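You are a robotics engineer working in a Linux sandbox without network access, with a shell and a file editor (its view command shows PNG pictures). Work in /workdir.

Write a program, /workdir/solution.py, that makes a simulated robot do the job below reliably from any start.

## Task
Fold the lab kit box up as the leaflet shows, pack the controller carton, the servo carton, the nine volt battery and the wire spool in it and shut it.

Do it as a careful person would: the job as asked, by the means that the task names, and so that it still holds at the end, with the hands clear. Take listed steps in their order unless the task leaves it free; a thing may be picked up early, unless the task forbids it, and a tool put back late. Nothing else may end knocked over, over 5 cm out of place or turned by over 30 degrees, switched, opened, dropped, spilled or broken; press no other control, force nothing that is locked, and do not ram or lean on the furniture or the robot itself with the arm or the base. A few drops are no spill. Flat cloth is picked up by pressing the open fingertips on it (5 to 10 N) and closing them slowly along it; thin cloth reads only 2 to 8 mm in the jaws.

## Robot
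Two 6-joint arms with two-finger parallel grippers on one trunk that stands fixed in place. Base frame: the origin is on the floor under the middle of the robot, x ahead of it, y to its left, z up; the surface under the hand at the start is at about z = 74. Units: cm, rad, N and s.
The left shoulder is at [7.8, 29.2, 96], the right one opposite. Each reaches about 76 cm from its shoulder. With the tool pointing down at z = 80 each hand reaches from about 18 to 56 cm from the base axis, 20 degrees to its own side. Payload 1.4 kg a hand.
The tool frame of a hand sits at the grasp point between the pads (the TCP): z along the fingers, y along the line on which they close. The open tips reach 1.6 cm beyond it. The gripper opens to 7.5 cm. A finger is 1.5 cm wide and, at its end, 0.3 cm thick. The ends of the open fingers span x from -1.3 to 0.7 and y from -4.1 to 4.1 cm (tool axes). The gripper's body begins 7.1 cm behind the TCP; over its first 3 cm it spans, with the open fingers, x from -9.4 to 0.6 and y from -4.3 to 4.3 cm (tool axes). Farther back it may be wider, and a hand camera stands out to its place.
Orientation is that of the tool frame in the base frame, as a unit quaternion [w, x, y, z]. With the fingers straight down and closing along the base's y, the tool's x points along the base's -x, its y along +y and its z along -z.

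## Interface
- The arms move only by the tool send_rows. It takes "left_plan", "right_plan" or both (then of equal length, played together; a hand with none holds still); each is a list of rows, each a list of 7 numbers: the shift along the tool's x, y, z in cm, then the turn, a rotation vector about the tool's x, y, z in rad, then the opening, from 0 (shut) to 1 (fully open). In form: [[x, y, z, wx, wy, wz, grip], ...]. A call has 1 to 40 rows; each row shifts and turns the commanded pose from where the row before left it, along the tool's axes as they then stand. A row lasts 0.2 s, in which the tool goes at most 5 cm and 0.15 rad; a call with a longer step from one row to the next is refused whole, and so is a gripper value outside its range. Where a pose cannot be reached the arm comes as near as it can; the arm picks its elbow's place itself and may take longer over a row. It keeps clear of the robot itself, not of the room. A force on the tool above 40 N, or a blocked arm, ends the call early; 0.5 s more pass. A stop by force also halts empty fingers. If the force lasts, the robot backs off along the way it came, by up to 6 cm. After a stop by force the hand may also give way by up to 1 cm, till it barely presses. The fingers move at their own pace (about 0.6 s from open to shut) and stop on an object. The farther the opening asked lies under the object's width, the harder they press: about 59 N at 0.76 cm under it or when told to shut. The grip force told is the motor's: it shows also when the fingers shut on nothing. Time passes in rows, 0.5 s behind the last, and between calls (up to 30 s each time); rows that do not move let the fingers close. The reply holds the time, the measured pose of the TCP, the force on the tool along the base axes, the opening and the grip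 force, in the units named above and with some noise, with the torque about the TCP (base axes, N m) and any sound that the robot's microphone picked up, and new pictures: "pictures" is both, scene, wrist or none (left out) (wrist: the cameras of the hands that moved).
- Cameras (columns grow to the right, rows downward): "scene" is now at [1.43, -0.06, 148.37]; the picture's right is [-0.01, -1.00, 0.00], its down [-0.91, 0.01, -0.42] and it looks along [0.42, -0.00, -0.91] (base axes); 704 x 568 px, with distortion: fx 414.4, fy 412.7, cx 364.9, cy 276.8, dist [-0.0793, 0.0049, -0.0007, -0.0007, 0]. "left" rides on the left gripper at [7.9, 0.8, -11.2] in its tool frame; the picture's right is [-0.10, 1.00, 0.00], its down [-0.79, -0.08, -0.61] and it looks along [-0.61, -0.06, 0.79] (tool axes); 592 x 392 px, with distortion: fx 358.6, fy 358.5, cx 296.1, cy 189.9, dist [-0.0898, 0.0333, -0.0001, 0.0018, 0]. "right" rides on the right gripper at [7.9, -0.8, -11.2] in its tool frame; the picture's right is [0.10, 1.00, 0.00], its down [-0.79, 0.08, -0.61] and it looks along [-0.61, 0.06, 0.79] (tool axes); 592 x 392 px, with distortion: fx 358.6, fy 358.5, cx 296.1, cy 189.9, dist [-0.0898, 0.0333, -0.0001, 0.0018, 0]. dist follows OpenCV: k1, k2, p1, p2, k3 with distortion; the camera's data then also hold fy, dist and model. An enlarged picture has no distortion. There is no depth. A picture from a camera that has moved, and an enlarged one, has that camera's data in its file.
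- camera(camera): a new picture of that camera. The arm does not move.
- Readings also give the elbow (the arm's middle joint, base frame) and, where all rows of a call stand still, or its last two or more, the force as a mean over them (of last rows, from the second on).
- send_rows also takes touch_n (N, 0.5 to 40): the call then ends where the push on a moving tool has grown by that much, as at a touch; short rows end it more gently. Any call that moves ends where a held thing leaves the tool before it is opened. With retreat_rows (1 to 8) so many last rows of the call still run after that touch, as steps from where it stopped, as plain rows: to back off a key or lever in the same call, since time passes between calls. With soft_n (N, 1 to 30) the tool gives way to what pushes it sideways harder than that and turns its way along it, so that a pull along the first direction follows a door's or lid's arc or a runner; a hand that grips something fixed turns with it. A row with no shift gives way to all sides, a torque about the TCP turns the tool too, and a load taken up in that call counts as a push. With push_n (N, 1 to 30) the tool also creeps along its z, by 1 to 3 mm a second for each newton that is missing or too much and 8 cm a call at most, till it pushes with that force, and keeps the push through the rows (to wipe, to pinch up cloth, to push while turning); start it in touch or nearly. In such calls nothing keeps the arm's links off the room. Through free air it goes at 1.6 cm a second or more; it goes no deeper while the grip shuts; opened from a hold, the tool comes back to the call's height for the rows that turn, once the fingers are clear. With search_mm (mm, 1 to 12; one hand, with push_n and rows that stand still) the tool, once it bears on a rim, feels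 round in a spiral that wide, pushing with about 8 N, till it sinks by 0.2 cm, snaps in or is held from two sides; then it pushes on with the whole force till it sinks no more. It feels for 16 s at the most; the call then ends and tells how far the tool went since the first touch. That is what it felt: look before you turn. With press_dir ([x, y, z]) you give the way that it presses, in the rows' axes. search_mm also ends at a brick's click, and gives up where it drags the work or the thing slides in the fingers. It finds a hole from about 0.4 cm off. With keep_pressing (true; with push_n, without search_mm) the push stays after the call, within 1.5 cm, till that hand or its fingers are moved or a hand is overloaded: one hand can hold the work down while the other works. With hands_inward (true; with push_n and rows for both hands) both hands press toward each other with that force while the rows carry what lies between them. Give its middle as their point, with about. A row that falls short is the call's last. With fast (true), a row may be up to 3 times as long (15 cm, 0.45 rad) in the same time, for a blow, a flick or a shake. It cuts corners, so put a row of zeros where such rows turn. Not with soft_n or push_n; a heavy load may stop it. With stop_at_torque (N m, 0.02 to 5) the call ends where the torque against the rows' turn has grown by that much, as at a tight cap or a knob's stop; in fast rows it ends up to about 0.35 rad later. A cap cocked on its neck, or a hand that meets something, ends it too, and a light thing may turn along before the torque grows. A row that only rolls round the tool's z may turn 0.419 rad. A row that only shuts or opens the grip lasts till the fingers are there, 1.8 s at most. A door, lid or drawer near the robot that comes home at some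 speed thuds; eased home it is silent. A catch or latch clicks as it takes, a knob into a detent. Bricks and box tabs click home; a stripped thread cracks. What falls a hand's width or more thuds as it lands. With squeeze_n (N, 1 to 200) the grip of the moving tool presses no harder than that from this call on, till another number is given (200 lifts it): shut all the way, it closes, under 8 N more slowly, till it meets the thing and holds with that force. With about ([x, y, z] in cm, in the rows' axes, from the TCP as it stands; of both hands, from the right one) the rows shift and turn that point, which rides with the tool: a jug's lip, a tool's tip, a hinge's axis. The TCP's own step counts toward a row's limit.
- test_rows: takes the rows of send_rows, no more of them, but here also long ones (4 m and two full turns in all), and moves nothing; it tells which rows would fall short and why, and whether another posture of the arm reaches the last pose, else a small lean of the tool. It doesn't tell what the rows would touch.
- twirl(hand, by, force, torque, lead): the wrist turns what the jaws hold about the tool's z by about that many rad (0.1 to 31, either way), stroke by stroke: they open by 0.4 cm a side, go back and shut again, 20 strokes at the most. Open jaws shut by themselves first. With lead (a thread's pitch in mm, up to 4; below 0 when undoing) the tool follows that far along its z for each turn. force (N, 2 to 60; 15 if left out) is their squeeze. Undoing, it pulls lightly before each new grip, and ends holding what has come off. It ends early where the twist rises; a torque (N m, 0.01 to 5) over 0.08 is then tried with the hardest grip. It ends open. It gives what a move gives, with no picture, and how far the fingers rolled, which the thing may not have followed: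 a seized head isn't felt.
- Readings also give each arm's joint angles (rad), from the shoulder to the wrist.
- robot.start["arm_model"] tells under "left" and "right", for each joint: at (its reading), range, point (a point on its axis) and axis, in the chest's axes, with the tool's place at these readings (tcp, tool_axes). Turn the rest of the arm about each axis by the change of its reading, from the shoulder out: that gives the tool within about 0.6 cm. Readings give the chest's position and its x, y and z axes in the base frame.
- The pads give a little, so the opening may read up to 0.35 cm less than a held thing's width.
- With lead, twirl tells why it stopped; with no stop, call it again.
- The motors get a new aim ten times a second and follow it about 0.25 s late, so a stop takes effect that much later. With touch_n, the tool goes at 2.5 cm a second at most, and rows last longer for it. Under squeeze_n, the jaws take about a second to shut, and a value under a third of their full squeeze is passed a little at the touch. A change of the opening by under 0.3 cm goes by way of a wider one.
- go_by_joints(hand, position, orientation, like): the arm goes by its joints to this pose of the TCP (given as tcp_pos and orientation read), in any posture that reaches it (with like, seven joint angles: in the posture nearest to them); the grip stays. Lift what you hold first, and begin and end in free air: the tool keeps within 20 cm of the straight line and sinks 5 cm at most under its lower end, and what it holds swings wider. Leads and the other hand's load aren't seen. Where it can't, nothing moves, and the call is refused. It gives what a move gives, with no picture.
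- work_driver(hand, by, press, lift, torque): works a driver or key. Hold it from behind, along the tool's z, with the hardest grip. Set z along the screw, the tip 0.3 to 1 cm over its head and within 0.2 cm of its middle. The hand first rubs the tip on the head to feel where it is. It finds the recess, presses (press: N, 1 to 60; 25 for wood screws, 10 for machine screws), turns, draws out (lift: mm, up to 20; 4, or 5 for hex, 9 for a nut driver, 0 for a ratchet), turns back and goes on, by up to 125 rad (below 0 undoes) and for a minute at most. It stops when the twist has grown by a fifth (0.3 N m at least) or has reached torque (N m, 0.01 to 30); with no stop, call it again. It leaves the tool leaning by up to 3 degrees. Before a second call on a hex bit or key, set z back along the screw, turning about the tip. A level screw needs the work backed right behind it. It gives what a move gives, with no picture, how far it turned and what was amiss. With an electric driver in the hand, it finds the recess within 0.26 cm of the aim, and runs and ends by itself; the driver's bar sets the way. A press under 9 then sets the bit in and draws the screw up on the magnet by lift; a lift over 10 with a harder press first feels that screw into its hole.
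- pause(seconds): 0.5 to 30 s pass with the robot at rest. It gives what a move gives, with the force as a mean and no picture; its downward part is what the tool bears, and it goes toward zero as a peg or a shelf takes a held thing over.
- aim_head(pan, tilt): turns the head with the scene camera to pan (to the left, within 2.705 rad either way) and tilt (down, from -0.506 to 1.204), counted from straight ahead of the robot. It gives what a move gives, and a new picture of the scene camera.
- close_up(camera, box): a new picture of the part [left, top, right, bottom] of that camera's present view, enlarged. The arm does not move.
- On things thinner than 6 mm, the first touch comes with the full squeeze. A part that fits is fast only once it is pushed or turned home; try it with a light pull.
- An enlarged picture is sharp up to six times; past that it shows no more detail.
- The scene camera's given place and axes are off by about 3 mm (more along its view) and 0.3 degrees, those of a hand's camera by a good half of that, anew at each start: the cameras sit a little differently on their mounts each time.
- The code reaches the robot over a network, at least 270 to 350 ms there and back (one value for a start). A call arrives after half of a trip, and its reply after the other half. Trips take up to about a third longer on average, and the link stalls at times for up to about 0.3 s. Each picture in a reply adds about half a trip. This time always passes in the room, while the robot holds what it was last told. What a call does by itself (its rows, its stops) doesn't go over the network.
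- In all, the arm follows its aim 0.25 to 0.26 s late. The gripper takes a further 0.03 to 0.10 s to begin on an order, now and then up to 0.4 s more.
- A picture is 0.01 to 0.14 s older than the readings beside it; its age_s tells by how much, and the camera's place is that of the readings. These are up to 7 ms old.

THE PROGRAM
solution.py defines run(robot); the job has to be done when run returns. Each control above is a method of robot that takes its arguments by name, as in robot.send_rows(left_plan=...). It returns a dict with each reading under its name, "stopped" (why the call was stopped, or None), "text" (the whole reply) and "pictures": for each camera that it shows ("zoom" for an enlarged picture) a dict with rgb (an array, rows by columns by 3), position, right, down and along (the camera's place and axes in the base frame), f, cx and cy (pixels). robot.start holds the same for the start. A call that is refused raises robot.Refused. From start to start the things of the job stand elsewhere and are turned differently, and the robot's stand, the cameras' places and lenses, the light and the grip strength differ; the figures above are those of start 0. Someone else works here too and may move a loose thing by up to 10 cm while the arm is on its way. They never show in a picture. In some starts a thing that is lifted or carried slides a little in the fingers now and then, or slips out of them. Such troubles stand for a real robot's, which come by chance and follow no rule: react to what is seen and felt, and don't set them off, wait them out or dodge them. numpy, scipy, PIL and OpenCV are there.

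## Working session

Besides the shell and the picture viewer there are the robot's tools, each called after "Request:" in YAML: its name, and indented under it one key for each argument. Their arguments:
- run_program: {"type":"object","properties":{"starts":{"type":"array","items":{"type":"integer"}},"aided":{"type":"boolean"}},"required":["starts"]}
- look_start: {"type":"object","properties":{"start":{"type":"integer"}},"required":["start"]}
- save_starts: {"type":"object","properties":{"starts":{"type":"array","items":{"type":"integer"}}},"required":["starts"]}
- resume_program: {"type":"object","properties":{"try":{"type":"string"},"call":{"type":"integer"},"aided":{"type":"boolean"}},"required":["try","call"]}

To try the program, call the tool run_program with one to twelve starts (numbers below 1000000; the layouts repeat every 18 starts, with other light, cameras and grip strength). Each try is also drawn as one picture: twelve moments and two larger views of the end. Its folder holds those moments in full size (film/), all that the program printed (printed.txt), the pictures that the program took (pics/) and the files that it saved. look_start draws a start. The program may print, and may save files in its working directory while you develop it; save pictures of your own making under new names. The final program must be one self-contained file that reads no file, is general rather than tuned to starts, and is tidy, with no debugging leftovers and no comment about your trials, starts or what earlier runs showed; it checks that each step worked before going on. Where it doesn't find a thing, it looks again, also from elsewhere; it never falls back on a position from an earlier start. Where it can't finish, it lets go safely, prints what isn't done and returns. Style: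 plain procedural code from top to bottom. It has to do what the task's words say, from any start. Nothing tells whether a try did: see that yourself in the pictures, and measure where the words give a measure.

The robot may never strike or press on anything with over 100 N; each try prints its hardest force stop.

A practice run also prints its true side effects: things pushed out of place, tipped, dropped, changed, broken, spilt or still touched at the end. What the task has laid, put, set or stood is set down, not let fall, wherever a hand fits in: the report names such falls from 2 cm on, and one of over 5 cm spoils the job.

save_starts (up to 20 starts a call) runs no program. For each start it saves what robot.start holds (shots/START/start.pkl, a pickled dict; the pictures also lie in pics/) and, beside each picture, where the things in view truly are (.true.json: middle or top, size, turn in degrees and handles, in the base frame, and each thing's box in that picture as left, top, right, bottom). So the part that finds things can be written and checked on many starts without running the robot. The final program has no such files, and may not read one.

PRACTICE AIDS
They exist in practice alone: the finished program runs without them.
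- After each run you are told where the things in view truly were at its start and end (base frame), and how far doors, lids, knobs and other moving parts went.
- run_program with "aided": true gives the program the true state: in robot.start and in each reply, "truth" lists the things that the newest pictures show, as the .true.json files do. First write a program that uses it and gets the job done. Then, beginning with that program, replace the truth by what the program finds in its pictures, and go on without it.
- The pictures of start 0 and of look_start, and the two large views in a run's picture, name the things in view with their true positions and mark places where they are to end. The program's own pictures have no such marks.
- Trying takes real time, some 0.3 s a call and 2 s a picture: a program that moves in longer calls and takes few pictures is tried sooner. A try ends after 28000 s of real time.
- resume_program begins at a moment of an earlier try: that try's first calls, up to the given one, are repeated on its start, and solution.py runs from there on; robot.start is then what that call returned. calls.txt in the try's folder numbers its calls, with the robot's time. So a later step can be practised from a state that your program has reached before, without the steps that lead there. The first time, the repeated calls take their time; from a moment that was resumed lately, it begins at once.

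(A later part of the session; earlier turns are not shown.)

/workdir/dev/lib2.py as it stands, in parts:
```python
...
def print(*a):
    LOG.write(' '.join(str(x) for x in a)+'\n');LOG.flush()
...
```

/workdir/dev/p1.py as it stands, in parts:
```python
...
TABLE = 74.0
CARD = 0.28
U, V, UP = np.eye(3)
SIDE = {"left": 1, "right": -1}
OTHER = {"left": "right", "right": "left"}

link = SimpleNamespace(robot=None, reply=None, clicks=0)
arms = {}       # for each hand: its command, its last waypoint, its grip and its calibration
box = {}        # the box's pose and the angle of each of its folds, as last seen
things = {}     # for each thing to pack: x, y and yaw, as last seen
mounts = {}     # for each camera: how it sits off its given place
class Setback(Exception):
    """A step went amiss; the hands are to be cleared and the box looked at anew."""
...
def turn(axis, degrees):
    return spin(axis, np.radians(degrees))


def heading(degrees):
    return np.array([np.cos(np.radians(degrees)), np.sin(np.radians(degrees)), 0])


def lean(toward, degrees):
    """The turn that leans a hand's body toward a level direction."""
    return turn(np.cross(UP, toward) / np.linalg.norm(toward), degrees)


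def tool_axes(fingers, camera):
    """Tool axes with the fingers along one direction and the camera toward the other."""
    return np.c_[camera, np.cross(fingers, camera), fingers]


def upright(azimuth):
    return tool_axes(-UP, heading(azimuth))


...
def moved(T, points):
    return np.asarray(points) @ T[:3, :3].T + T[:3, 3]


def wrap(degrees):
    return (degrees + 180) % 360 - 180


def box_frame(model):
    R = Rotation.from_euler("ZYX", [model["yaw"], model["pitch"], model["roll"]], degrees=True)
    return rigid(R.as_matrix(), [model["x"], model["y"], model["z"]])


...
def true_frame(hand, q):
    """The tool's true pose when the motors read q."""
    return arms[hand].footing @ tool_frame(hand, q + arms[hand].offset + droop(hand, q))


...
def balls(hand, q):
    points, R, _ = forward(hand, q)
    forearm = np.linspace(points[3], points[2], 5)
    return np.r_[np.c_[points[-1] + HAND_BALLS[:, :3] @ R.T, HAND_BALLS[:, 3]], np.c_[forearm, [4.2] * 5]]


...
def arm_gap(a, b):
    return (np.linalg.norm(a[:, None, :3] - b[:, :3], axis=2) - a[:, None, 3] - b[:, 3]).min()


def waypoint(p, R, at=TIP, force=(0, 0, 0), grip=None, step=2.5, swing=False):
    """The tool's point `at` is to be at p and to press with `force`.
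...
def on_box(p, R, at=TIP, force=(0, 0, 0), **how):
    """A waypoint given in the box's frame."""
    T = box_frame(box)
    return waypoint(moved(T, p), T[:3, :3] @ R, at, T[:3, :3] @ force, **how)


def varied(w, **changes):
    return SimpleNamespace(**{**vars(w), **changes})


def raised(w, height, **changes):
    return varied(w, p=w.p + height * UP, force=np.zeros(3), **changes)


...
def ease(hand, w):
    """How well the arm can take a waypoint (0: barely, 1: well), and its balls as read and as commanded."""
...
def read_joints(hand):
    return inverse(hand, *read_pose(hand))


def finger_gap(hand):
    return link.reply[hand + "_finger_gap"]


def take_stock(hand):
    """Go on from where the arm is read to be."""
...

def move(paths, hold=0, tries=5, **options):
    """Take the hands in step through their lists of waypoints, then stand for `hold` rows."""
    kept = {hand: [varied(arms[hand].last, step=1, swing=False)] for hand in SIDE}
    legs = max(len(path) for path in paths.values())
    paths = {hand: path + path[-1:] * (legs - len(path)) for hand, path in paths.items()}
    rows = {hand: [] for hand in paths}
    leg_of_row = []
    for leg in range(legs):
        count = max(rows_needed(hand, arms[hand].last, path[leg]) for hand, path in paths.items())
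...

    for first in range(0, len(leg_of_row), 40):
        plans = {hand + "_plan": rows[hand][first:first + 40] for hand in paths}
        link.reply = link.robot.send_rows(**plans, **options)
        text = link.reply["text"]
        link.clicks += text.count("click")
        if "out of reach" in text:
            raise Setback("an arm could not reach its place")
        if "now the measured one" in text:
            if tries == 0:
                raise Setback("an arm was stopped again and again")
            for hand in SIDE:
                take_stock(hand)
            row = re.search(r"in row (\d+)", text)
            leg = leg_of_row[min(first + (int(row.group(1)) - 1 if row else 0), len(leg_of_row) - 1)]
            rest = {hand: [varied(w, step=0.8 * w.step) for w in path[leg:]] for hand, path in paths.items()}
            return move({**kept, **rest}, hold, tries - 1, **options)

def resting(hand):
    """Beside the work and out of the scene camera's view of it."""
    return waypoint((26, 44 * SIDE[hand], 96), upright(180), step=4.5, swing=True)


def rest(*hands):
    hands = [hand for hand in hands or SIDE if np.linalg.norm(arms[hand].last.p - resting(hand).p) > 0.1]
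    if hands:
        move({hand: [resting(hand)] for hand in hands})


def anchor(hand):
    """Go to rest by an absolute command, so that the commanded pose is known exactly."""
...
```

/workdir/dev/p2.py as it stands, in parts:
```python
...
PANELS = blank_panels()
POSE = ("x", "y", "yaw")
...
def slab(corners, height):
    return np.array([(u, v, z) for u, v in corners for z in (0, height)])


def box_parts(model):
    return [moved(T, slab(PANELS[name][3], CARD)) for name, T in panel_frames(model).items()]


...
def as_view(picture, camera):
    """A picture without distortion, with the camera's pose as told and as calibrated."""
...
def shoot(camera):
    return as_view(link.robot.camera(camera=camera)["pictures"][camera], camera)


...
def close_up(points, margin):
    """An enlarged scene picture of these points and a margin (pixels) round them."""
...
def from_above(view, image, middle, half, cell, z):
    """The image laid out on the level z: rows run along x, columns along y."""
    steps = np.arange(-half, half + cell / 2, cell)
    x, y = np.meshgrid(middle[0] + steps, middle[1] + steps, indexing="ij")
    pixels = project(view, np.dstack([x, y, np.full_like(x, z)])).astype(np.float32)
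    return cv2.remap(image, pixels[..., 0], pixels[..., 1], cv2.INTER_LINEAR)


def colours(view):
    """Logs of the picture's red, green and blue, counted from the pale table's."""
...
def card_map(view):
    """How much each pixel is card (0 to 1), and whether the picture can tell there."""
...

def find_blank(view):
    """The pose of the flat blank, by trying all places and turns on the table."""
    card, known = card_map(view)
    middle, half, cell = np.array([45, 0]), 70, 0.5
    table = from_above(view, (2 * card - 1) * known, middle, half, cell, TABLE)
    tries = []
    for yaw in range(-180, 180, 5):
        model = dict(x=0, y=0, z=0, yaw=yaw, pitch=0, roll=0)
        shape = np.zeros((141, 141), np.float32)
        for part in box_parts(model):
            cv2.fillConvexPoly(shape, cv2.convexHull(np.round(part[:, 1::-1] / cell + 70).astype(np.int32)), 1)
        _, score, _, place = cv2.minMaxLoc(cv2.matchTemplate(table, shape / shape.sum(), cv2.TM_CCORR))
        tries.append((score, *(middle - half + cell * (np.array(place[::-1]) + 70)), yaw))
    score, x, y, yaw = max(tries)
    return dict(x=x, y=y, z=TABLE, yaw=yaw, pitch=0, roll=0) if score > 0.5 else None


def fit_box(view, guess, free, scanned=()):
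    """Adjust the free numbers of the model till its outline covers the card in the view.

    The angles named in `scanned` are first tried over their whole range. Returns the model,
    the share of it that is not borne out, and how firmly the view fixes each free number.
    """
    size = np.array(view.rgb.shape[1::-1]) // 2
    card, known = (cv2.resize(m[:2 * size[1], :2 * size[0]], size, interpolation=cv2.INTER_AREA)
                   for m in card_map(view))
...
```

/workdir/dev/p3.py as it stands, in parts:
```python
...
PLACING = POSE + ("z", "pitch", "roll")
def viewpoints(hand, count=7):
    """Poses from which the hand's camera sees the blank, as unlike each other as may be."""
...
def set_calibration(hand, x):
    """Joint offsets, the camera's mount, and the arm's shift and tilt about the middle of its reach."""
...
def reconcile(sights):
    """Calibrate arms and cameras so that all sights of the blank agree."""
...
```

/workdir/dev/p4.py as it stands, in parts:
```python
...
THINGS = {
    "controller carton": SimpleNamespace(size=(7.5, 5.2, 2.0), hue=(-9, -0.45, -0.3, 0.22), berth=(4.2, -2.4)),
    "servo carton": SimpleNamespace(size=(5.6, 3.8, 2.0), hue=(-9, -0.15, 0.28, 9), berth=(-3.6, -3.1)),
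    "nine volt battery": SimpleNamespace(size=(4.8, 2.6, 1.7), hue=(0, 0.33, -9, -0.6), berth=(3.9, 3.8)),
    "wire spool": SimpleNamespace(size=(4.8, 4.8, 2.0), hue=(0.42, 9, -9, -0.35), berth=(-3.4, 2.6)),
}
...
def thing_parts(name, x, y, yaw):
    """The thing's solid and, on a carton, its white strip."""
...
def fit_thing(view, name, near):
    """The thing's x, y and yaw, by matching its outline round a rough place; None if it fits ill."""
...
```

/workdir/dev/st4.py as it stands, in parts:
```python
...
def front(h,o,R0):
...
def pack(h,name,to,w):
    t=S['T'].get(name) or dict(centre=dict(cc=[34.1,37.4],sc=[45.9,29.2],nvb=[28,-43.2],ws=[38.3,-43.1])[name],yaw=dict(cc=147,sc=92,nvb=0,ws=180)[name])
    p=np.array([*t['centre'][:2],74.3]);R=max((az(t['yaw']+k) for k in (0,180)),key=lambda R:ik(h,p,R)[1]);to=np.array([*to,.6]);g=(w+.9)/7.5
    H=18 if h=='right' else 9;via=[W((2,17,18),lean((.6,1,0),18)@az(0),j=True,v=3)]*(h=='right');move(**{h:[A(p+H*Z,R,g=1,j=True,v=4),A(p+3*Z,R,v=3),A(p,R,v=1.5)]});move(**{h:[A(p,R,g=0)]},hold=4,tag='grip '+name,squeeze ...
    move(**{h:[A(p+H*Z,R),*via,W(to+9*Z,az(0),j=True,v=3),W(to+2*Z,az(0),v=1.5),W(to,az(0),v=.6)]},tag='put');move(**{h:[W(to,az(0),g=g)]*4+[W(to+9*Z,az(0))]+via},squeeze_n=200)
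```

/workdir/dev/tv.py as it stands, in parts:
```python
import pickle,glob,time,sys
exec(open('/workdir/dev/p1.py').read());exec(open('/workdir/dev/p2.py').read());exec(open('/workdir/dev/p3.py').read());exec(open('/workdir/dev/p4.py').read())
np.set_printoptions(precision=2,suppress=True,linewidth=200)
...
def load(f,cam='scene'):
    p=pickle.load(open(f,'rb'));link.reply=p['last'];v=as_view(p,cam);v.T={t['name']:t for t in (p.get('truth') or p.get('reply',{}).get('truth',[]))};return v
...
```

```bash
cd /workdir/dev; python3 - <<'E'
s=open('p2.py').read()
i=s.index('def find_blank');j=s.index('def fit_box')
s=s[:i]+'''def find_box(view, model):
    """The model moved to where it best covers the card, of all places and turns on the table."""
    card, known = card_map(view)
    middle, half, cell = np.array([45, 0]), 70, 0.5
    table = from_above(view, (2 * card - 1) * known, middle, half, cell, TABLE)
    eye = view.pose[:3, 3]
    tries = []
    for yaw in range(-180, 180, 5):
        shape = np.zeros((141, 141), np.float32)
        for part in box_parts({**model, "yaw": yaw}):
            cast = eye + (part - eye) * (TABLE - eye[2]) / (part[:, 2:] - eye[2]) - (model["x"], model["y"], 0)
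            cv2.fillConvexPoly(shape, cv2.convexHull(np.round(cast[:, 1::-1] / cell + 70).astype(np.int32)), 1)
        _, score, _, place = cv2.minMaxLoc(cv2.matchTemplate(table, shape / shape.sum(), cv2.TM_CCORR))
        tries.append((score, *(middle - half + cell * (np.array(place[::-1]) + 70)), yaw))
    score, *pose = max(tries)
    return {**model, **dict(zip(POSE, pose))} if score > 0.4 else None


'''+s[j:]+'''

def look(*folds, **expected):
    """See anew where the box lies and how these folds stand."""
    box.update({name.replace("_", " "): angle for name, angle in expected.items()})
    model, misfit, _ = fit_box(close_up(np.concatenate(box_parts(box)), 40), box, POSE + folds, folds)
    if misfit > 0.08:
        raise Setback("the box does not look as it should")
    box.update(model)


def check_box_unmoved():
    before = box_frame(box)
    look()
    corners = slab(PANELS["floor"][3], 0)
    if np.linalg.norm(moved(box_frame(box), corners) - moved(before, corners), axis=1).max() > 1:
        raise Setback("the box has moved")
'''
s=s.replace('''def look(*folds, **expected):
    """See anew where the box lies and how these folds stand."""
    box.update({name.replace("_", " "): angle for name, angle in expected.items()})
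''','''def look(*folds):
    """See anew where the box lies and how these folds stand."""
''')
open('p2.py','w').write(s)
s=open('p3.py').read()
s+='''

def calibrate():
    """Find the blank, and look at it with every camera."""
    for pan, tilt in ((0, 1.1), (0.4, 0.9), (-0.4, 0.9)):
        link.reply = link.robot.aim_head(pan=pan, tilt=tilt)
        link.scene = as_view(link.reply["pictures"]["scene"], "scene")
        found = find_box(link.scene, box)
        if found:
            break
    else:
        raise Setback("the blank was not found")
    box.update(found)
    look()
    views = [close_up(np.concatenate(box_parts(box)), 25)]
    for hand in SIDE:
        for w in viewpoints(hand):
            move({hand: [w]}, hold=1)
            views.append(shoot(hand))
        rest(hand)
    check_box_unmoved()
    sights = [(view, *fit_box(view, box, PLACING)[::2]) for view in views]
    agreeing = [view.camera for view, trust in zip(views, reconcile(sights)) if trust > 0.6]
    link.scene = shoot("scene")
    if min(agreeing.count(hand) for hand in SIDE) < 4:
        raise Setback("the cameras do not agree")
'''
open('p3.py','w').write(s)
E
cat >> p4.py <<'E'


def search_views():
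    """Pictures that between them show the whole table, the cheapest first."""
    link.scene = shoot("scene")
    yield link.scene
    for y in (30, -30, 0):
        yield close_up([(18, y - 20, TABLE), (60, y + 20, TABLE), (18, y + 20, TABLE), (60, y - 20, TABLE)], 10)
    for hand, y in product(SIDE, (36, 14)):
        w = waypoint((33, y * SIDE[hand], TABLE + 26), upright(-90 * SIDE[hand]), grip=1, step=4.5, swing=True)
        move({hand: [w]}, hold=1)
        view = shoot(hand)
        rest(hand)
        yield view


def locate(name):
    """Find the thing anew; tells whether its outline was made out too."""
    rest()
    near = next((p for p in (spot(view, name) for view in search_views()) if p is not None), None)
    if near is None:
        raise Setback(f"the {name} was not found")
    view = close_up([np.r_[near, TABLE]], 55)
    nearer = spot(view, name, near, 5)
    pose = fit_thing(view, name, near if nearer is None else nearer)
    things[name] = np.r_[near, 0] if pose is None else pose
    return pose is not None
E
cat > p5.py <<'E'


# ---------------------------------------------------------------- room to work in

def filled(corners, count=6):
    """Points spread over a convex part."""
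    return np.linspace(corners[:, None], corners[None], count).reshape(-1, 3)


def obstacles(leaving_out=None):
    """Points on what stands on the table: the box's raised panels and the things."""
    points = np.concatenate([filled(part[1::2]) for part in box_parts(box)])
    points = [points[points[:, 2] > TABLE + 1.5], [(0, 0, 0)]]
    points += [filled(thing_parts(name, *pose)[0][1::2], 4) for name, pose in things.items() if name != leaving_out]
    return np.unique(np.concatenate(points).round(), axis=0)


def room_gap(b, points):
    """Clearance of an arm's balls from these points, and from the back left where the leaflet stands."""
    x, y, _, r = b.T
    leaflet = np.hypot(np.maximum(53 - x, 0), np.maximum(27 - y, 0)) - r
    return min(leaflet.min(), (np.linalg.norm(b[:, None, :3] - points, axis=2) - r[:, None]).min())


def path_ease(hand, path, points):
    """The least ease along the waypoints, with their clearance counted in, and all their balls."""
    least, swept = 1, []
    for w in path:
        score, b = ease(hand, w)
        least = min(least, score if b is None else min(score, room_gap(b[0, 1:], points) / 0.7))
        if least < 0:
            return least, None
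        swept.append(b)
    return least, np.concatenate(swept, axis=1)


def miss(hand):
    """By how much the hand is read to be off its last waypoint."""
    w = arms[hand].last
    return moved(true_frame(hand, read_joints(hand)), w.at) - w.p


# ---------------------------------------------------------------- carrying things

def backed(w, by, aside=0, **changes):
    return varied(w, p=w.p + w.R @ (aside, 0, -by), force=np.zeros(3), **changes)


def best_grip(name, square=False, hands=SIDE):
    """The hand and waypoint to grip a thing with; if `square`, upright and across its width."""
    x, y, yaw = things[name]
    length, width, _ = THINGS[name].size
    turns = range(0, 360, 30) if length == width else (0, 180) if square or length > 6 else (0, 90, 180, 270)
    slants = [(0, 0)] if square else product((0, 12, -12, 24, -24, 36, -36, 48, -48), (0, 10, -10, 20, -20))
    points = obstacles(name)
    best = (-9, None, None)
    for (pitch, roll), by, hand in product(slants, turns, hands):
        merit = SIDE[hand] * y / 200 - abs(pitch) / 60 - abs(roll) / 20
        if merit + 1 > best[0]:
            R = upright(yaw + by) @ turn(V, pitch) @ turn(U, roll)
            w = waypoint((x, y, TABLE + 0.3 + 3.9 * abs(R[2, 1]) + 0.6 * abs(R[2, 0])), R, grip=1, step=1.5)
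            fingers = np.c_[w.p + np.array(list(product((0, -1.5), (-4.2, 4.2), [-1]))) @ R.T, [0.8] * 4]
            score = min(path_ease(hand, [w, backed(w, 7, 2)], points)[0], room_gap(fingers, points) / 0.7)
            if score > 0.1 and merit + score > best[0]:
                best = (merit + score, hand, w)
    return best[1:]


def seen_by_hand(hand, name):
    view = shoot(hand)
    near = spot(view, name, things[name][:2], 14)
    return None if near is None else fit_thing(view, name, near)


def pick(name, square=False):
    """Grip the thing after a last look from close by; gives the hand and its waypoint."""
    for attempt in range(6):
        hand, grip = best_grip(name, square)
        if hand is None:
            raise Setback(f"there is no way to grip the {name}")
        rest(OTHER[hand])
        hovers = [backed(grip, by, aside, step=4.5, swing=True) for by, aside in ((9, 4), (7, 2), (13, 1))]
        hovers = [w for w in hovers if ease(hand, w)[0] > 0.1]
        move({hand: [hovers[attempt % len(hovers)]]}, hold=1)
        before = things[name]
        pose = seen_by_hand(hand, name)
        if pose is not None:
            things[name] = pose
        elif attempt % 2 == 0 or not locate(name):
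            continue
        closer = best_grip(name, square, [hand])[1]
        if np.linalg.norm(things[name][:2] - before[:2]) < 1.5 and closer is not None:
            break
    else:
        raise Setback(f"the {name} was not made out")
    move({hand: [backed(closer, 7, 1, step=4, swing=True), backed(closer, 3, step=2.5), closer]})
    if miss(hand)[2] < 0.9:
        move({hand: [varied(closer, grip=0)]}, hold=4, squeeze_n=30)
        if min(abs(finger_gap(hand) + 0.1 - size) for size in THINGS[name].size[:2 - square:-1] or [0]) < 0.4:
            link.held = hand, name
            return hand, varied(closer, grip=0)
    move({hand: [closer] * 4 + [backed(closer, 7)]}, squeeze_n=200)
    raise Setback(f"the {name} was not gripped")


def carry(hand, name, path, place, opening):
    """Take the held thing along the path, set it down at the place and draw back."""
    width = finger_gap(hand)
    for part in (path, [raised(place, 2, step=1.5), varied(place, step=0.6)]):
        move({hand: part}, while_held=True)
        if finger_gap(hand) < width - 0.6:
            link.held = None
            raise Setback(f"the {name} slipped out")
    move({hand: [varied(place, grip=opening)] * 4 + [raised(place, 9, grip=opening)]}, squeeze_n=200)
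    link.held = None


def gap_to(points, others):
    return np.linalg.norm(np.asarray(points)[:, None, :2] - np.asarray(others)[:, :2], axis=2).min()


def out_of_the_way(name):
    x, y, _ = things[name]
    blank = np.concatenate([filled(part[::2]) for part in box_parts(box)])
    return (y > 33.5 or y < -38.5) and gap_to([(x, y)], blank) > 8 and best_grip(name, True)[0] is not None


def parking_place(hand, name, grip):
    """A waypoint that sets the gripped thing down on bare table, well clear of the work."""
    logs = colours(link.scene)
    blank = np.concatenate([filled(part[::2]) for part in box_parts(box)])
    others = [pose for other, pose in things.items() if other != name] or [(0, 0)]
    points = obstacles(name)
    best = (-9, None)
    for x, y in product(range(28, 45, 3), (37, 40, 43, 46) if hand == "left" else (-41, -43, -45)):
        patch = from_above(link.scene, logs, (x, y), 4.5, 0.5, TABLE)
        unevenness = np.ptp(patch[..., 1]) + abs(patch[..., 1].mean()) / 2
        if gap_to([(x, y)], [things[name]]) < 7:
            unevenness = 0.4
        merit = min(gap_to([(x, y)], others) - 11, gap_to([(x, y)], blank) - 10, 0) / 2
        merit -= 3 * max(unevenness - 0.45, 0) + abs(abs(y) - 41) / 30 + min(abs(x - 31), abs(x - 42)) / 20
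        for by in range(-180, 180, 30):
            if merit + 1 - abs(by) / 400 > best[0]:
                w = varied(grip, p=np.r_[x, y, grip.p[2]], R=turn(UP, by) @ grip.R)
                score = path_ease(hand, [w, raised(w, 9)], points)[0]
                if score > 0.1 and merit + score - abs(by) / 400 > best[0]:
                    best = (merit + score - abs(by) / 400, w)
    return best[1]


def set_aside(name):
    hand, grip = pick(name)
    place = parking_place(hand, name, grip) or grip
    lifted = raised(grip, 3.5, step=1.5)
    if ease(hand, lifted)[0] < 0.1:
        lifted = backed(grip, 4, step=1.5)
    carry(hand, name, [lifted, raised(place, 3.5, step=3, swing=True)], place, 1)
    locate(name)


def clear_table():
    """Set the things aside, since the box has to be turned where they lie."""
    for name in THINGS:
        locate(name)
    for _ in range(8):
        in_the_way = [name for name in THINGS if not out_of_the_way(name)]
        if not in_the_way:
            return
        set_aside(max(in_the_way, key=lambda name: abs(things[name][1]) * (best_grip(name)[0] is not None)))
    raise Setback("the table was not cleared")


# ---------------------------------------------------------------- handling the box

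def pressing(spot, force, **changes):
    return varied(spot, force=spot.force * (1, 1, 0) - force * UP, grip=0, **changes)


def hold_down(hand, spot, force):
    move({hand: [raised(spot, 9, grip=0, step=4.5, swing=True)]})
    check_box_unmoved()
    move({hand: [raised(spot, 1.2), varied(spot, force=-3 * UP, step=0.35), pressing(spot, force)]})


def let_up(hand):
    w = arms[hand].last
    move({hand: [raised(w, 0, step=2.5), raised(w, 9, step=2.5)]})
    rest(hand)


def way_to(goal):
    """Poses of the box in small steps from where it lies to the goal (x, y, yaw)."""
    start = np.array([box["x"], box["y"], wrap(box["yaw"] + 120) - 120])
    steps = int(max(np.linalg.norm((goal - start)[:2]) / 2.5, abs(goal[2] - start[2]) / 10)) + 1
    return [dict(box, **dict(zip(POSE, pose))) for pose in np.linspace(start, goal, steps + 1)]


def riding(w, model):
    """The waypoint carried along with the box to another pose."""
    T = box_frame(model) @ np.linalg.inv(box_frame(box))
    return varied(w, p=moved(T, w.p), R=T[:3, :3] @ w.R)


def slide(hand, pinch, way):
    move({hand: [raised(riding(pinch, model), 0.1, grip=0, step=1.2) for model in way]}, hold=2)
    box.update(way[-1])


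def drag_to(goal, slack=2.0):
    """Slide the box to the goal by its side walls, taking a new hold where the arm's reach ends."""
    for _ in range(5):
        if max(np.hypot(box["x"] - goal[0], box["y"] - goal[1]), abs(wrap(box["yaw"] - goal[2])) / 3) < slack:
            return
        way = way_to(goal)
        holds = []
        for hand, side, along, azimuth, pitch in product(SIDE, SIDE, (0, -3, 3), (90, -90), (0, 15, -15, 30, -30)):
            if box[side + " side"] > 70:
                pinch = on_box((-9.65 * SIDE[side], along, 2.6), turn(U, pitch) @ upright(azimuth), step=1.2)
                scores = []
                for model in way:
                    scores.append(min(ease(hand, riding(pinch, model))[0], 1))
                    if scores[-1] < 0.3 or ease(hand, raised(riding(pinch, model), 6))[0] < 0.1:
                        scores.pop()
                        break
                holds.append((len(scores), min(scores, default=0) - abs(pitch) / 100 - abs(along) / 20, hand, pinch))
        count, _, hand, pinch = max(holds, key=lambda hold: hold[:2])
        if count < 2:
            raise Setback("there is no way to take hold of the box")
        move({hand: [raised(pinch, 7, grip=0.45, step=4.5, swing=True)]})
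        check_box_unmoved()
        move({hand: [pinch, varied(pinch, grip=0)]}, hold=4)
        gripped = finger_gap(hand) > 0.1
        if gripped:
            slide(hand, pinch, way[:count])
        w = raised(arms[hand].last, 0, grip=0.45, step=2.5)
        move({hand: [w] * 4 + [raised(w, 6)]})
        rest(hand)
        look()
    raise Setback("the box was not brought to its place")


def flat_panel(crease, way, R):
    """A flat panel's crease, the way it extends, and the axes of the hand that is to lift it."""
    return SimpleNamespace(crease=np.array(crease, float), way=np.array(way, float), R=R)


def beside(panel, out, z, tilt, inward=0, upward=0, step=0.5, grip=0, swing=False):
    """The finger that pushes is so far out from the crease, leans outward by tilt and pushes so hard."""
    face = 3.75 * grip if grip else -0.25
    at = (0.6 * np.sign(np.round(-panel.R[2, 0], 2)), face * np.sign(panel.R[:, 1] @ panel.way), 1.6)
    return on_box(panel.crease + out * panel.way + z * UP, lean(panel.way, tilt) @ panel.R, at,
                  upward * UP - inward * panel.way, grip=grip, step=step, swing=swing)


def under(panel, angle, radius, tilt, inward=0, around=0, step=0.4, grip=0):
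    """As beside, on the underside of the panel raised by the angle, pushing along and across it."""
    c, s, _ = heading(angle)
    return beside(panel, radius * c + s * CARD / 2, radius * s + (1 - c) * CARD / 2, tilt,
                  inward * c + around * s, around * c - inward * s, step, grip)


# ---------------------------------------------------------------- the side walls

def side_strokes(panel):
    """Pry the edge off the table by friction, get a finger under it, fold it right over, and leave."""
    L = 5.32
    return SimpleNamespace(
        come=[beside(panel, L + 1.2, 8, 5, step=4, swing=True), beside(panel, L + 1.2, 1.2, 5, step=2)],
        pry=[beside(panel, L + 1.2, 0, 5, 0, -2, 0.35), beside(panel, L, 0, 5, 6, -3, 0.4),
             under(panel, 0, L, 5, 13, -2), under(panel, 3, L, 5, 13, 1.5, 0.3), under(panel, 15, L, 5, 13, 4.5, 0.3),
             under(panel, 26, L, 5, 13, 5, 0.3), under(panel, 40, L, 5, 12, 5, 0.3)],
        back=[under(panel, 28, L + 0.3, 5, step=1), beside(panel, L + 1.5, 1.2, 15, step=1)],
        lift=[beside(panel, L + 1.2, 0, 25, 0, -1.5), beside(panel, L - 0.3, 0, 25, 6, -1),
              under(panel, 6, L - 0.6, 25, 8, 2.5), under(panel, 18, L - 0.9, 25, 8, 4),
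              beside(panel, 0.52 * L, 0.47 * L, 25, 6), under(panel, 80, 4.2, 25, 0, 3.5, 0.6)],
        over=[under(panel, angle, 4.2, tilt, inward, around, 0.7) for angle, tilt, inward, around in (
            (100, 25, 0, 3.5), (120, 20, 0, 3.5), (137, 10, 0, 4), (142, 10, 1.5, 9), (146, 10, 2.5, 14), (149, 10, 3.3, 19))],
        leave=[under(panel, angle, 4.2, tilt, step=1.2) for angle, tilt in ((135, 10), (100, 20), (70, 20))]
        + [beside(panel, 2.5, 9, 10, step=2)])


def plan_side(side):
    """The merit of the best way to raise a side, its hand, its panel and where the other hand holds."""
    way = -SIDE[side] * U
    points = obstacles()
    strokes = []
    for hand, azimuth, tilt, along in product(SIDE, (90, -90), (0, 12, -12, 22, -22), (0, -3, 3, -5, 5)):
        panel = flat_panel(9.65 * way + along * V, way, lean(V, tilt) @ upright(azimuth))
        s = side_strokes(panel)
        score, swept = path_ease(hand, [s.over[-1], s.lift[0], s.pry[0], s.pry[-2], s.lift[3], s.lift[-1], s.come[0]], points)
        if score > 0:
            strokes.append((score, abs(tilt) / 60 + abs(along) / 25, hand, panel, swept))
    best = (-9, None, None, None)
    for score, cost, hand, panel, swept in sorted(strokes, key=lambda stroke: stroke[1] - stroke[0])[:8]:
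        shoulder = moved(np.linalg.inv(box_frame(box)), (6, -30 * SIDE[hand], 0))
        homeward = np.degrees(np.arctan2(shoulder[1], shoulder[0]))
        for out, toward, tilt, camera in product((-3.5, -6, 0), (0, -40, 40), (22, 12, 35), (0, -75, 75)):
            if score - cost <= best[0]:
                break
            R = lean(heading(homeward + toward), tilt) @ upright(homeward + camera)
            spot = on_box(out * way + panel.crease[1] * V + CARD * UP, R, force=5 * way - 22 * UP, grip=0)
            held, b = path_ease(OTHER[hand], [spot, raised(spot, 0)], points)
            if held - cost > best[0] and b is not None:
                merit = min(score, held, arm_gap(b[0], swept[0]) / 2, (arm_gap(b[1], swept[1]) - 5) / 2) - cost
                if merit > best[0]:
                    best = (merit, hand, panel, spot)
    return best


def raise_side(side, hand, panel, spot):
    other, wall, ears = OTHER[hand], side + " side", (side + " front ear", side + " back ear")
    strokes = side_strokes(panel)
    hold_down(other, raised(spot, 0), 20)
    move({hand: strokes.come})
    if box[wall] < 12:
        move({hand: strokes.pry[:2]})
        move({hand: strokes.pry[2:], other: [spot]}, hold=3)
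        move({hand: strokes.back})
    move({hand: strokes.lift})
    move({hand: strokes.over, other: [varied(spot, force=-12 * UP)]}, hold=35)
    move({hand: strokes.leave})
    rest(hand)
    let_up(other)
    box.update({wall: 93, ears[0]: -42, ears[1]: -42})
    look(wall, *ears)
    if box[wall] < 70:
        raise Setback(f"the {wall} did not stay up")


def raise_sides():
    while flat := [side for side in SIDE if box[side + " side"] < 70]:
        plan, side = max(((plan_side(side), side) for side in flat), key=lambda choice: choice[0][0])
        if len(flat) == 1 and plan[0] < 0.75:
            drag_to(FOR_SIDES)
            plan = plan_side(side)
        if plan[1] is None:
            raise Setback("no side wall is within reach")
        raise_side(side, *plan[1:])
E
python3 - <<'E'
s=open('/workdir/dev/p5.py').read()
s=s.replace('''        if min(abs(finger_gap(hand) + 0.1 - size) for size in THINGS[name].size[:2 - square:-1] or [0]) < 0.4:
''','''        if min(abs(finger_gap(hand) + 0.1 - size) for size in THINGS[name].size[:2]) < 0.4:
''')
open('/workdir/dev/p5.py','w').write(s)
s=open('/workdir/dev/p1.py').read()
s=s.replace("link = SimpleNamespace(robot=None, reply=None, clicks=0)","""# Where the box is brought (x, y, yaw) so that the arms can reach what is to be folded.
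FOR_SIDES = (40, 0, -90)
FOR_FRONT = (37, 4, -180)
FOR_WING = {"left": (42, 10, -200), "right": (44, 10, -190)}
FOR_FLAP = (39, 7, -182)
FOR_SHUTTING = (39, 4, -186)

link = SimpleNamespace(robot=None, reply=None, scene=None, held=None, clicks=0)""")
s=s.replace("def move(paths, hold=0, tries=5, **options):","def move(paths, hold=0, tries=5, **options):")
s=s.replace('''        if "now the measured one" in text:
            if tries == 0:''','''        if link.held and finger_gap(link.held[0]) < 1.5:
            raise Setback(f"the {link.held[1]} slipped out")
        if "now the measured one" in text:
            if tries == 0:''')
open('/workdir/dev/p1.py','w').write(s)
s=open('/workdir/dev/p5.py').read()
i=s.index('    width = finger_gap(hand)\n');j=s.index('    move({hand: [varied(place, grip=opening)] * 4')
s=s[:i]+'''    move({hand: path + [raised(place, 2, step=1.5), varied(place, step=0.6)]})
    link.held = None
'''+s[j:]
s=s.replace('''squeeze_n=200)
    link.held = None
''','''squeeze_n=200)
''').replace("def carry(hand, name, path, place, opening):","def carry(hand, path, place, opening):").replace("carry(hand, name, [lifted","carry(hand, [lifted")
open('/workdir/dev/p5.py','w').write(s)
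E
cat > p6.py <<'E'


# ---------------------------------------------------------------- the ears

def swing_ear(hand, side, end, flip, start, stop, wait):
    """Pinch an ear from above and take it round its crease from one angle to another."""
    s, e = -SIDE[side], 1 if end == "back" else -1

    def on_ear(angle, grip, above=0, step=1, swing=False):
        M = turn(V, s) @ turn(UP, s * e * angle)
        return on_box((9.65 * s, 7.31 * e, above) + M @ (0, 4 * e, 4), M @ upright(90 * e * flip),
                      grip=grip, step=step, swing=swing)

    move({hand: [on_ear(start, 0.5, 4, 4, True), on_ear(start, 0.5, step=1.5)]
          + [on_ear(start, grip) for grip in (0.25, 0.25, 0)]}, hold=3)
    pinched = finger_gap(hand) > 0.1
    release = min(88, stop - 20) if pinched else start
    if pinched:
        move({hand: [on_ear(angle, 0) for angle in np.linspace(start, stop, int((stop - start) / 14) + 2)[1:]]}, hold=wait)
        pinched = finger_gap(hand) > 0.1
        move({hand: [on_ear(angle, 0) for angle in np.linspace(stop, release, 6)[1:]]})
        box[f"{side} {end} ear"] = 85 if stop > 100 else 20
    move({hand: [on_ear(release, 0.35)] * 3 + [on_ear(release, 0.35, 4, 2)]})
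    if not pinched:
        raise Setback(f"the {side} {end} ear was not held")


def fold_ears(end):
    """Fold in both ears of one end, while the other hand holds the far end down."""
    names = [f"{side} {end} ear" for side in SIDE]
    drag_to(FOR_FRONT)
    hand, e, far = ("right", 1, 158) if end == "back" else ("left", -1, 142)
    hold_down(OTHER[hand], on_box((0, -10.7 * e, CARD), lean((0.3, -e, 0), 22) @ upright(-20 * e)), 19)
    for side, name in zip(SIDE, names):
        if box[name] < 70:
            if side == "right" and box[name] < 5:
                swing_ear(hand, side, end, 1, box[name], 55, 8)
            swing_ear(hand, side, end, SIDE[side], box[name], far, 15)
            look()
    rest(hand)
    let_up(OTHER[hand])
    look(*names)
    if min(box[name] for name in names) < 50:
        raise Setback(f"a {end} ear did not stay in")


# ---------------------------------------------------------------- the front wall

def over_front(v, z, tilt, force=(0, 0), grip=0, step=0.6):
    """The outer finger's tip in the box's middle plane, with the hand leaning to the front."""
    R = upright(0)
    return on_box((0, v, z), lean(-V, tilt) @ R, (0, 3.75 * grip * np.sign(R[1, 1]), 1.6), (0, *force), grip=grip, step=step)


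def rolling(angle, tilt, force, radius=4.4, span=None):
    """One finger is on the inner wall, turned so far over the rim; the other is behind the front wall."""
    c, s, _ = heading(angle)
    v = -7.65 + 0.67 * angle / 180 + radius * s + 0.15 * c
    span = span or (v + 7.9) / heading(tilt)[0]
    return over_front(v, 5.45 + radius * c + 0.15 * s, tilt, force, min(0.85, span / 7.5))


def pry_front(spot):
    panel, L = flat_panel(-7.65 * V, -V, upright(0)), 11.15
    move({"left": [beside(panel, L + 1.1, 7, 5, step=4, grip=0.9, swing=True), beside(panel, L + 1.1, 1, 5, step=2, grip=0.9),
                   beside(panel, L + 1.1, 0, 5, 0, -3, 0.35, 0.9), beside(panel, L, 0, 5, 4.5, -3, 0.4, 0.9),
                   beside(panel, L, 0, 5, 6.5, -3, 0.5, 0.9)]})
    lift = ((2, 5, 6.5, 0.6, 0.3), (10, 5, 6.5, 1.8, 0.35), (22, 7, 6.5, 2.5, 0.4), (35, 10, 6.5, 2.5, 0.4), (48, 14, 5.9, 2.3, 0.4))
    move({"left": [under(panel, angle, L, *push, 0.9) for angle, *push in lift],
          "right": [varied(spot, force=box_frame(box)[:3, :3] @ (0, -2.6, -22))]}, hold=10)
    move({"left": [under(panel, 33, L, 14, step=1, grip=0.9), under(panel, 30, L + 1.5, 18, step=1, grip=0.9),
                   beside(panel, L + 1.5, 8, 25, step=2, grip=0.9)], "right": [pressing(spot, 12)]})


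def roll_front():
    """Raise the front wall, and roll its rim and inner wall over the ears."""
    drag_to(FOR_FRONT)
    spot = on_box((0, 3, CARD), lean((0.3, 1, 0), 28) @ upright(10))
    hold_down("right", spot, 20)
    for _ in range(4):
        if box["front"] > 12:
            break
        pry_front(spot)
        rest("left")
        box["front"] = 20
        look("front")
    else:
        raise Setback("the front wall did not lift")
    panel, L = flat_panel(-7.65 * V, -V, upright(0)), 11.15
    lift = ((12, 1.25, 45, 0, 0, 1.2), (30, 1.55, 45, 0, 2, 0.7), (47, 1.75, 45, 0, 2.5, 0.7),
            (65, 2.3, 35, 0, 2.5, 0.7), (80, 2.85, 35, 0, 2.5, 0.7))
    move({"left": [beside(panel, L + 2.5, 8, 25, step=4, swing=True), beside(panel, L + 2.5, 1.5, 45, step=2)]
          + [under(panel, angle, L - short, *push) for angle, short, *push in lift], "right": [pressing(spot, 12)]})
    move({"left": [over_front(-9, 7.9, 35, (2, 0), grip) for grip in np.arange(0, 0.81, 0.1)]})
    move({"left": [rolling(0, 35, (2, 0), 3.6, 6), rolling(10, 35, (4, -0.5), 4.1, 6), rolling(45, 35, (4.5, -4), span=6),
                   rolling(70, 30, (2.5, -5), span=6), rolling(90, 25, (1, -5.5))]})
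    move({"left": [rolling(100, 20, (1, -5.5)), rolling(110, 15, (1, -5.5)), rolling(120, 10, (1.5, -5.5)), rolling(130, 5, (2, -5))]})
    move({"left": [rolling(140, 0, (2, -5)), rolling(150, 0, (2, -4)), rolling(160, 0, (2, -3))]})
    move({"left": [rolling(170, 0, (2, -2)), rolling(180, 0, (2, -2)), over_front(-6.85, 1.5, 0, (1, -2), 0.11)]}, hold=3)
    move({"left": [over_front(-6.85, 1.5, 0, grip=0.11)] + [over_front(-6, 1.5, 0, grip=0.35)] * 3
          + [over_front(-6, 9, 0, grip=0.35, step=2)]})
    rest("left")
    let_up("right")
    box.update({"front": 90, "rim": 88, "inner": 92})
    look("front", "inner")
    if box["front"] < 75 or box["inner"] < 45:
        raise Setback("the front wall did not stay rolled in")
    box.update({name: 90 for name in PANELS if name.endswith(("side", "front ear", "front"))}, rim=88, inner=92)


def seat_tabs():
    """Press on the rim till both tabs have clicked into their slots."""
    for u in (0, 5, -5):
        rim = on_box((u, -7.2, 5.6), upright(55), grip=0)
        move({"left": [raised(rim, 4, step=4.5, swing=True), raised(rim, 0.7), pressing(rim, 4, step=0.4), pressing(rim, 15)]}, hold=3)
        move({"left": [rim, raised(rim, 4)]})
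        if link.clicks >= 2:
            break
    rest()
    look("front")
    if link.clicks == 0 or box["front"] < 80:
        raise Setback("the tabs did not go home")
    box["front"] = 90


# ---------------------------------------------------------------- the lid's wings and flap

def on_lid(back, lid, p):
    """Where a point of the flat lid is when the back wall and the lid are raised so far."""
    return (0, 7.65, CARD / 2) + turn(U, back) @ ((0, 5.32, 0) + turn(U, lid) @ np.subtract(p, (0, 12.97, 0)))


def front_pinch(down=0, **how):
    return on_box((0, -7.3, 3.5), upright(0), force=(0, 0, -down), **how)


def take_front():
    """Have the left hand hold the box by its front wall."""
    if np.linalg.norm(arms["left"].last.p - front_pinch().p) > 2 or finger_gap("left") < 0.5:
        move({"left": [raised(front_pinch(), 6, grip=0.4, step=4, swing=True)]})
        check_box_unmoved()
        move({"left": [front_pinch(step=1.2), front_pinch(grip=0)]}, hold=4)
        if not 0.5 < finger_gap("left") < 1.5:
            raise Setback("the front wall was not gripped")
    move({"left": [front_pinch(10)]})


def bring(goal):
    take_front()
    move({"left": [front_pinch()]})
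    slide("left", front_pinch(), way_to(goal))
    move({"left": [front_pinch(10)]})
    look("back", "lid")


def clear_of_lid():
    move({"right": [on_box((2, 36, 24), upright(0), step=4, swing=True)]})
    rest("right")


def lift_lid():
    """Bend the back wall up a little, so that the wings and the flap can be pinched off the table."""
    bring(FOR_FRONT)
    panel, L = flat_panel(12.97 * V, V, upright(0)), 18.95

    def on_flap(back, lid, grip, tilt=None, pull=0, lift=0, out=29.2, step=1.2):
        R = lean(V, 90 - back - lid if tilt is None else tilt) @ panel.R
        return on_box(on_lid(back, lid, (0, out, -CARD / 2)), R, (0, 3.75 * grip * np.sign(panel.R[1, 1]), 1.6),
                      turn(U, back + 0.75 * lid) @ (0, pull, lift), grip=grip, step=step)

    move({"right": [beside(panel, L + 1.1, 9, 5, step=4, grip=0.45, swing=True), beside(panel, L + 1.1, 1, 5, step=2, grip=0.45),
                    beside(panel, L + 1.1, 0, 5, 0, -3, 0.35, 0.45), beside(panel, L, 0, 5, 4.5, -3, 0.4, 0.45),
                    beside(panel, L, 0, 5, 6, -3, 0.5, 0.45)], "left": [varied(front_pinch(14), force=box_frame(box)[:3, :3] @ (0, 2, -14))]})
    lift = ((1, L, 4, 7, 0.3, 0.3), (8, L, 0, 7, 0.6, 0.5), (18, L + 0.1, -7, 7, 1, 0.7), (33, L + 0.3, -18, 7, 1.5, 0.7))
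    move({"right": [under(panel, *push, 0.45) for push in lift]}, hold=20)
    lower = ((22, L + 0.2, -10, 4, 0.5, 1.2), (13, L + 0.1, -3, 1, 0, 1.2), (12, L + 2, 0, 0, 0, 1))
    move({"right": [under(panel, *push, 0.45) for push in lower]
          + [beside(panel, L + 5, 6, 15, step=2, grip=0.45), beside(panel, L + 4, 1, 50, step=2, grip=0.45)]})
    move({"right": [beside(panel, L - 0.5, 0.6, 50, step=0.8, grip=0.45), on_flap(4, 5, 0.45, 52, lift=0.3), on_flap(9, 14, 0.45, 54, lift=0.7)]
          + [on_flap(14, 22, grip, lift=1) for grip in (0.45, 0.35, 0.25, 0.15, 0.05, 0)],
          "left": [on_box((0, -7.3, 3.5), turn(U, -5) @ upright(0), force=(0, -2, -14))]}, hold=3)
    if finger_gap("right") < 0.1:
        raise Setback("the lid's flap was not pinched")
    move({"right": [on_flap(back, lid, 0, None, pull, lift) for back, lid, pull, lift in (
        (20, 20, 5, 1.2), (34, 17, 7, 1), (50, 15, 7, 0.9), (66, 14, 6, 0.9))]}, hold=22)
    move({"right": [on_flap(52, 13, 0, None, 2, 0.4), on_flap(39, 12, 0)] + [on_flap(38, 11, 0.3)] * 3
          + [on_flap(38, 11, 0.3, out=34, step=2)], "left": [front_pinch(10)]})
    clear_of_lid()
    box.update(back=24, lid=8)
    look("back", "lid")
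    if box["back"] + box["lid"] < 20:
        raise Setback("the lid did not stay raised")


def fold_wing(side):
    bring(FOR_WING[side])
    s, back, lid = -SIDE[side], box["back"], box["lid"]
    start, pitch = (0, 10) if side == "left" else (32, 0)

    def on_wing(angle, grip, away=0, radius=2.9, step=1, swing=False):
        c, n, _ = heading(angle)
        M = turn(U, back + lid)
        out = M @ (s * c, 0, n)
        return on_box(on_lid(back, lid, (9.19 * s, 22.8 + away, 0)) + radius * out,
                      tool_axes(M @ -V, -out) @ turn(V, pitch), grip=grip, step=step, swing=swing)

    wide, radius = 0.6 + start / 100, 3.2 - start / 50
    move({"right": [on_box((0, 36, 24), upright(0), step=4.5, swing=True), on_wing(start, wide, 5.5, radius, 4, True),
                    on_wing(start, wide, 0, radius, 1.5)] + [on_wing(start, grip) for grip in (0.5, 0.3, 0.2, 0)]}, hold=3)
    move({"right": [on_wing(angle, 0) for angle in np.linspace(start, 157, int((157 - start) / 14) + 2)[1:]]}, hold=25)
    pinched = finger_gap("right") > 0.1
    move({"right": [on_wing(angle, 0) for angle in np.linspace(157, 92, 6)[1:]] + [on_wing(92, 0.35)] * 3
          + [on_wing(92, 0.35, 5.5, step=2)]})
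    clear_of_lid()
    box[side + " wing"] = 88
    look("back", "lid", side + " wing")
    if not pinched or box[side + " wing"] < 60:
        raise Setback(f"the {side} wing did not stay up")


def fold_flap():
    bring(FOR_FLAP)
    back, lid = box["back"], box["lid"]

    def on_flap(back, lid, angle, grip, away=0, step=1.2, swing=False):
        out = turn(U, back + lid + angle) @ V
        return on_box(on_lid(back, lid, (0.5, 27.29, 0)) + (1.5 + away) * out, tool_axes(-out, U) @ turn(V, -28),
                      grip=grip, step=step, swing=swing)

    move({"right": [on_box((3, 36, 24), upright(0), step=4.5, swing=True), on_flap(back, lid, 0, 0.7, 5, 4, True)]
          + [on_flap(back, lid, 0, grip) for grip in (0.7, 0.3, 0.3, 0)]}, hold=3)
    move({"right": [on_flap(*angles, 0) for angles in ((back, lid, 25), (36, 10, 55), (28, 8, 85), (21, 6, 107), (17, 5, 124))]}, hold=25)
    pinched = finger_gap("right") > 0.1
    move({"right": [on_flap(*angles, 0) for angles in ((22, 7, 106), (27, 8, 88), (31, 9, 73))]
          + [on_flap(31, 9, 73, 0.4)] * 3 + [on_flap(31, 9, 73, 0.4, 5, 2)]})
    clear_of_lid()
    box["flap"] = 72
    look("back", "lid", "flap")
    if not pinched or box["flap"] < 50:
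        raise Setback("the flap did not stay up")


def bring_for_shutting():
    bring(FOR_SHUTTING)
    move({"left": [front_pinch()] + [front_pinch(grip=0.4)] * 3 + [raised(front_pinch(), 7)]})
    rest()
    look("back", "lid")


# ---------------------------------------------------------------- packing and shutting

def is_packed(name):
    """Whether the thing lies on the box's floor, clear of where the wings and the flap come down."""
    u, v, _ = moved(np.linalg.inv(box_frame(box)), np.r_[things[name][:2], TABLE])
    return abs(u) < 7.5 and -5.5 < v < 6.5


def pack(name):
    locate(name)
    if is_packed(name):
        return
    if best_grip(name, True)[0] is None:
        set_aside(name)
    look()
    hand, grip = pick(name, True)
    berth = on_box((*THINGS[name].berth, 0.6), upright(0))
    over_lid = [on_box((2, 17, 18), lean((0.6, 1, 0), 18) @ upright(0), step=3, swing=True)] * (hand == "right")
    path = [raised(grip, 18 if over_lid else 8, step=2.5), *over_lid, raised(berth, 8, step=3, swing=True)]
    carry(hand, path, berth, (THINGS[name].size[1] + 0.9) / 7.5)
    if over_lid:
        move({hand: over_lid})
    locate(name)
    look()
    if not is_packed(name):
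        raise Setback(f"the {name} is not in the box")


def shut_lid():
    """Swing the lid over with the right hand, while the left guides the flap in behind the front wall."""
    R = upright(0)
    back, lid = box["back"], box["lid"]

    def behind_lid(back, lid, out, tilt, push=0, off=0, step=1.2, swing=False):
        return on_box(on_lid(back, lid, (1.5, 12.97 + out, -0.3 - off)), lean(V, tilt) @ R,
                      force=turn(U, back + lid) @ (0, 0, push), grip=0, step=step, swing=swing)

    def at_rim(v, z, tilt=55, force=(0, 0), step=2, swing=False):
        return on_box((-1.5, v, z), lean(-V, tilt) @ R, (0, 0.75 * np.sign(R[1, 1]), 1.6), (0, *force),
                      grip=0.2, step=step, swing=swing)

    move({"left": [at_rim(-7.4, 9, step=4, swing=True)]})
    check_box_unmoved()
    move({"left": [at_rim(-7.4, 6.6), at_rim(-7.4, 5.6, 55, (0, -3), 0.35), at_rim(-7.4, 5.6, 55, (0, -10)), at_rim(-7.4, 5.6, 55, (2, -12))]})
    move({"right": [behind_lid(back, lid, 22, 20, step=3, swing=True), behind_lid(back, lid, 18, 58, 0, 2.5, 2.5),
                    behind_lid(back, lid, 13, 60, 0, 0.9, 1.5)]})
    move({"right": [behind_lid(40, 8, 12.5, 58, 1), behind_lid(60, 10, 12, 58, 1.2), behind_lid(88, 12, 11, 58, 1.4)]})
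    move({"right": [behind_lid(90, 24, 10.5, 55, 2.5), behind_lid(90, 40, 10, 53, 3.3), behind_lid(90, 61, 9.5, 52, 3.3, step=0.8)]}, hold=3)
    move({"left": [at_rim(-7.3, 5.8), at_rim(-6.7, 6.1, 40, step=0.4), at_rim(-6.55, 5.5, 25, (1, 0), 0.4),
                   at_rim(-6.55, 4.9, 12, (2, 0), 0.4)]}, hold=3)
    move({"right": [behind_lid(90, 69, 9.5, 50, 4, step=0.4), behind_lid(90, 77, 9.5, 48, 4.5, step=0.4)],
          "left": [at_rim(-6.55, 4.9, 15, (2, 0)), at_rim(-6.5, 5.1, 27, (2, 0))]}, hold=3)
    move({"left": [at_rim(-7.2, 6.3, 35, step=0.5), at_rim(-9.5, 8.5, 40, step=1)]})
    rest("left")
    move({"right": [behind_lid(90, 90, 10, 35, 7, step=0.3)]}, hold=3)
    move({"right": [behind_lid(90, 90, 10, 30, 15)]}, hold=10)
    move({"right": [behind_lid(90, 90, 10, 30), behind_lid(90, 90, 7, 30, 0, 9)]})
    rest()
    link.reply = link.robot.pause(seconds=5)
    box.update(back=89, lid=90, flap=88)
    look("lid", "back")
    if box["back"] + box["lid"] < 170:
        raise Setback("the lid did not stay shut")


# ---------------------------------------------------------------- the whole job

def recover():
    """Set down what is held, let go of the box, clear the hands and find the box again."""
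    for hand in SIDE:
        take_stock(hand)
    if link.held:
        hand, link.held = link.held[0], None
        if finger_gap(hand) > 1.5:
            w = arms[hand].last
            move({hand: [varied(w, p=np.r_[w.p[:2], TABLE + 2], step=1)]}, tries=0, touch_n=8)
    for hand in ("right", "left"):
        w = arms[hand].last
        if np.linalg.norm(w.p - resting(hand).p) > 4:
            opening = min(1, finger_gap(hand) / 7.5 + 0.25)
            move({hand: [varied(w, grip=opening)] * 3 + [backed(w, 5), raised(backed(w, 5), max(0, TABLE + 18 - w.p[2]))]}, squeeze_n=200)
        anchor(hand)
    link.scene = shoot("scene")
    box.update(find_box(link.scene, box) or {})
    look(*link.folds)


def run(robot):
    link.robot, link.reply = robot, robot.start
    box.update({name: 0 for name in PANELS}, x=40, y=0, z=TABLE, yaw=0, pitch=0, roll=0)
    mounts["scene"] = np.zeros(6)
    for hand in SIDE:
        arms[hand] = SimpleNamespace(grip=1)
        set_calibration(hand, np.zeros(17))
        take_stock(hand)
    for hand in SIDE:
        anchor(hand)

    ears = [name for name in PANELS if name.endswith("ear")]
    lid = ["back", "lid"]
    steps = [("find the blank", calibrate, (), []),
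             ("clear the table", clear_table, (), []),
             ("raise the sides", raise_sides, (), ["left side", "right side"] + ears),
             ("fold in the front ears", fold_ears, ["front"], ears),
             ("fold in the back ears", fold_ears, ["back"], ears),
             ("roll in the front wall", roll_front, (), ["front", "inner"]),
             ("seat the tabs", seat_tabs, (), ["front", "inner"]),
             ("lift the lid off the table", lift_lid, (), lid),
             ("fold up the left wing", fold_wing, ["left"], lid + ["left wing"]),
             ("fold up the right wing", fold_wing, ["right"], lid + ["right wing"]),
             ("fold up the flap", fold_flap, (), lid + ["flap"]),
             ("place the box for packing", bring_for_shutting, (), lid),
             *[("pack the " + name, pack, [name], lid) for name in THINGS],
             ("shut the lid", shut_lid, (), lid)]
    for number, (_, step, arguments, link.folds) in enumerate(steps):
        for attempt in range(5):
            try:
                if attempt:
                    recover()
                if attempt < 4:
                    step(*arguments)
                    break
            except (Setback, robot.Refused) as trouble:
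                print(trouble)
        else:
            print("Not done:", ", ".join(what for what, *_ in steps[number:]))
            return
    print("The box is folded, packed and shut.")
E
cat > mk.sh <<'E'
#!/bin/bash
cd /workdir/dev; cat p1.py p2.py p3.py p4.py p5.py p6.py > /tmp/clean.py; cat /tmp/clean.py "$@" > ../solution.py; python3 -m py_compile ../solution.py; wc -l ../solution.py; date
E
./mk.sh; python3 -c "
import json
for n in (0,12,15):
  print([t for t in json.load(open('/workdir/shots/%d/pics/000_scene.true.json'%n))['things'] if 'leaf' in t['name']])"
```

```text
1508 ../solution.py
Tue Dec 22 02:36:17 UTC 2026
[]
[]
[]
```

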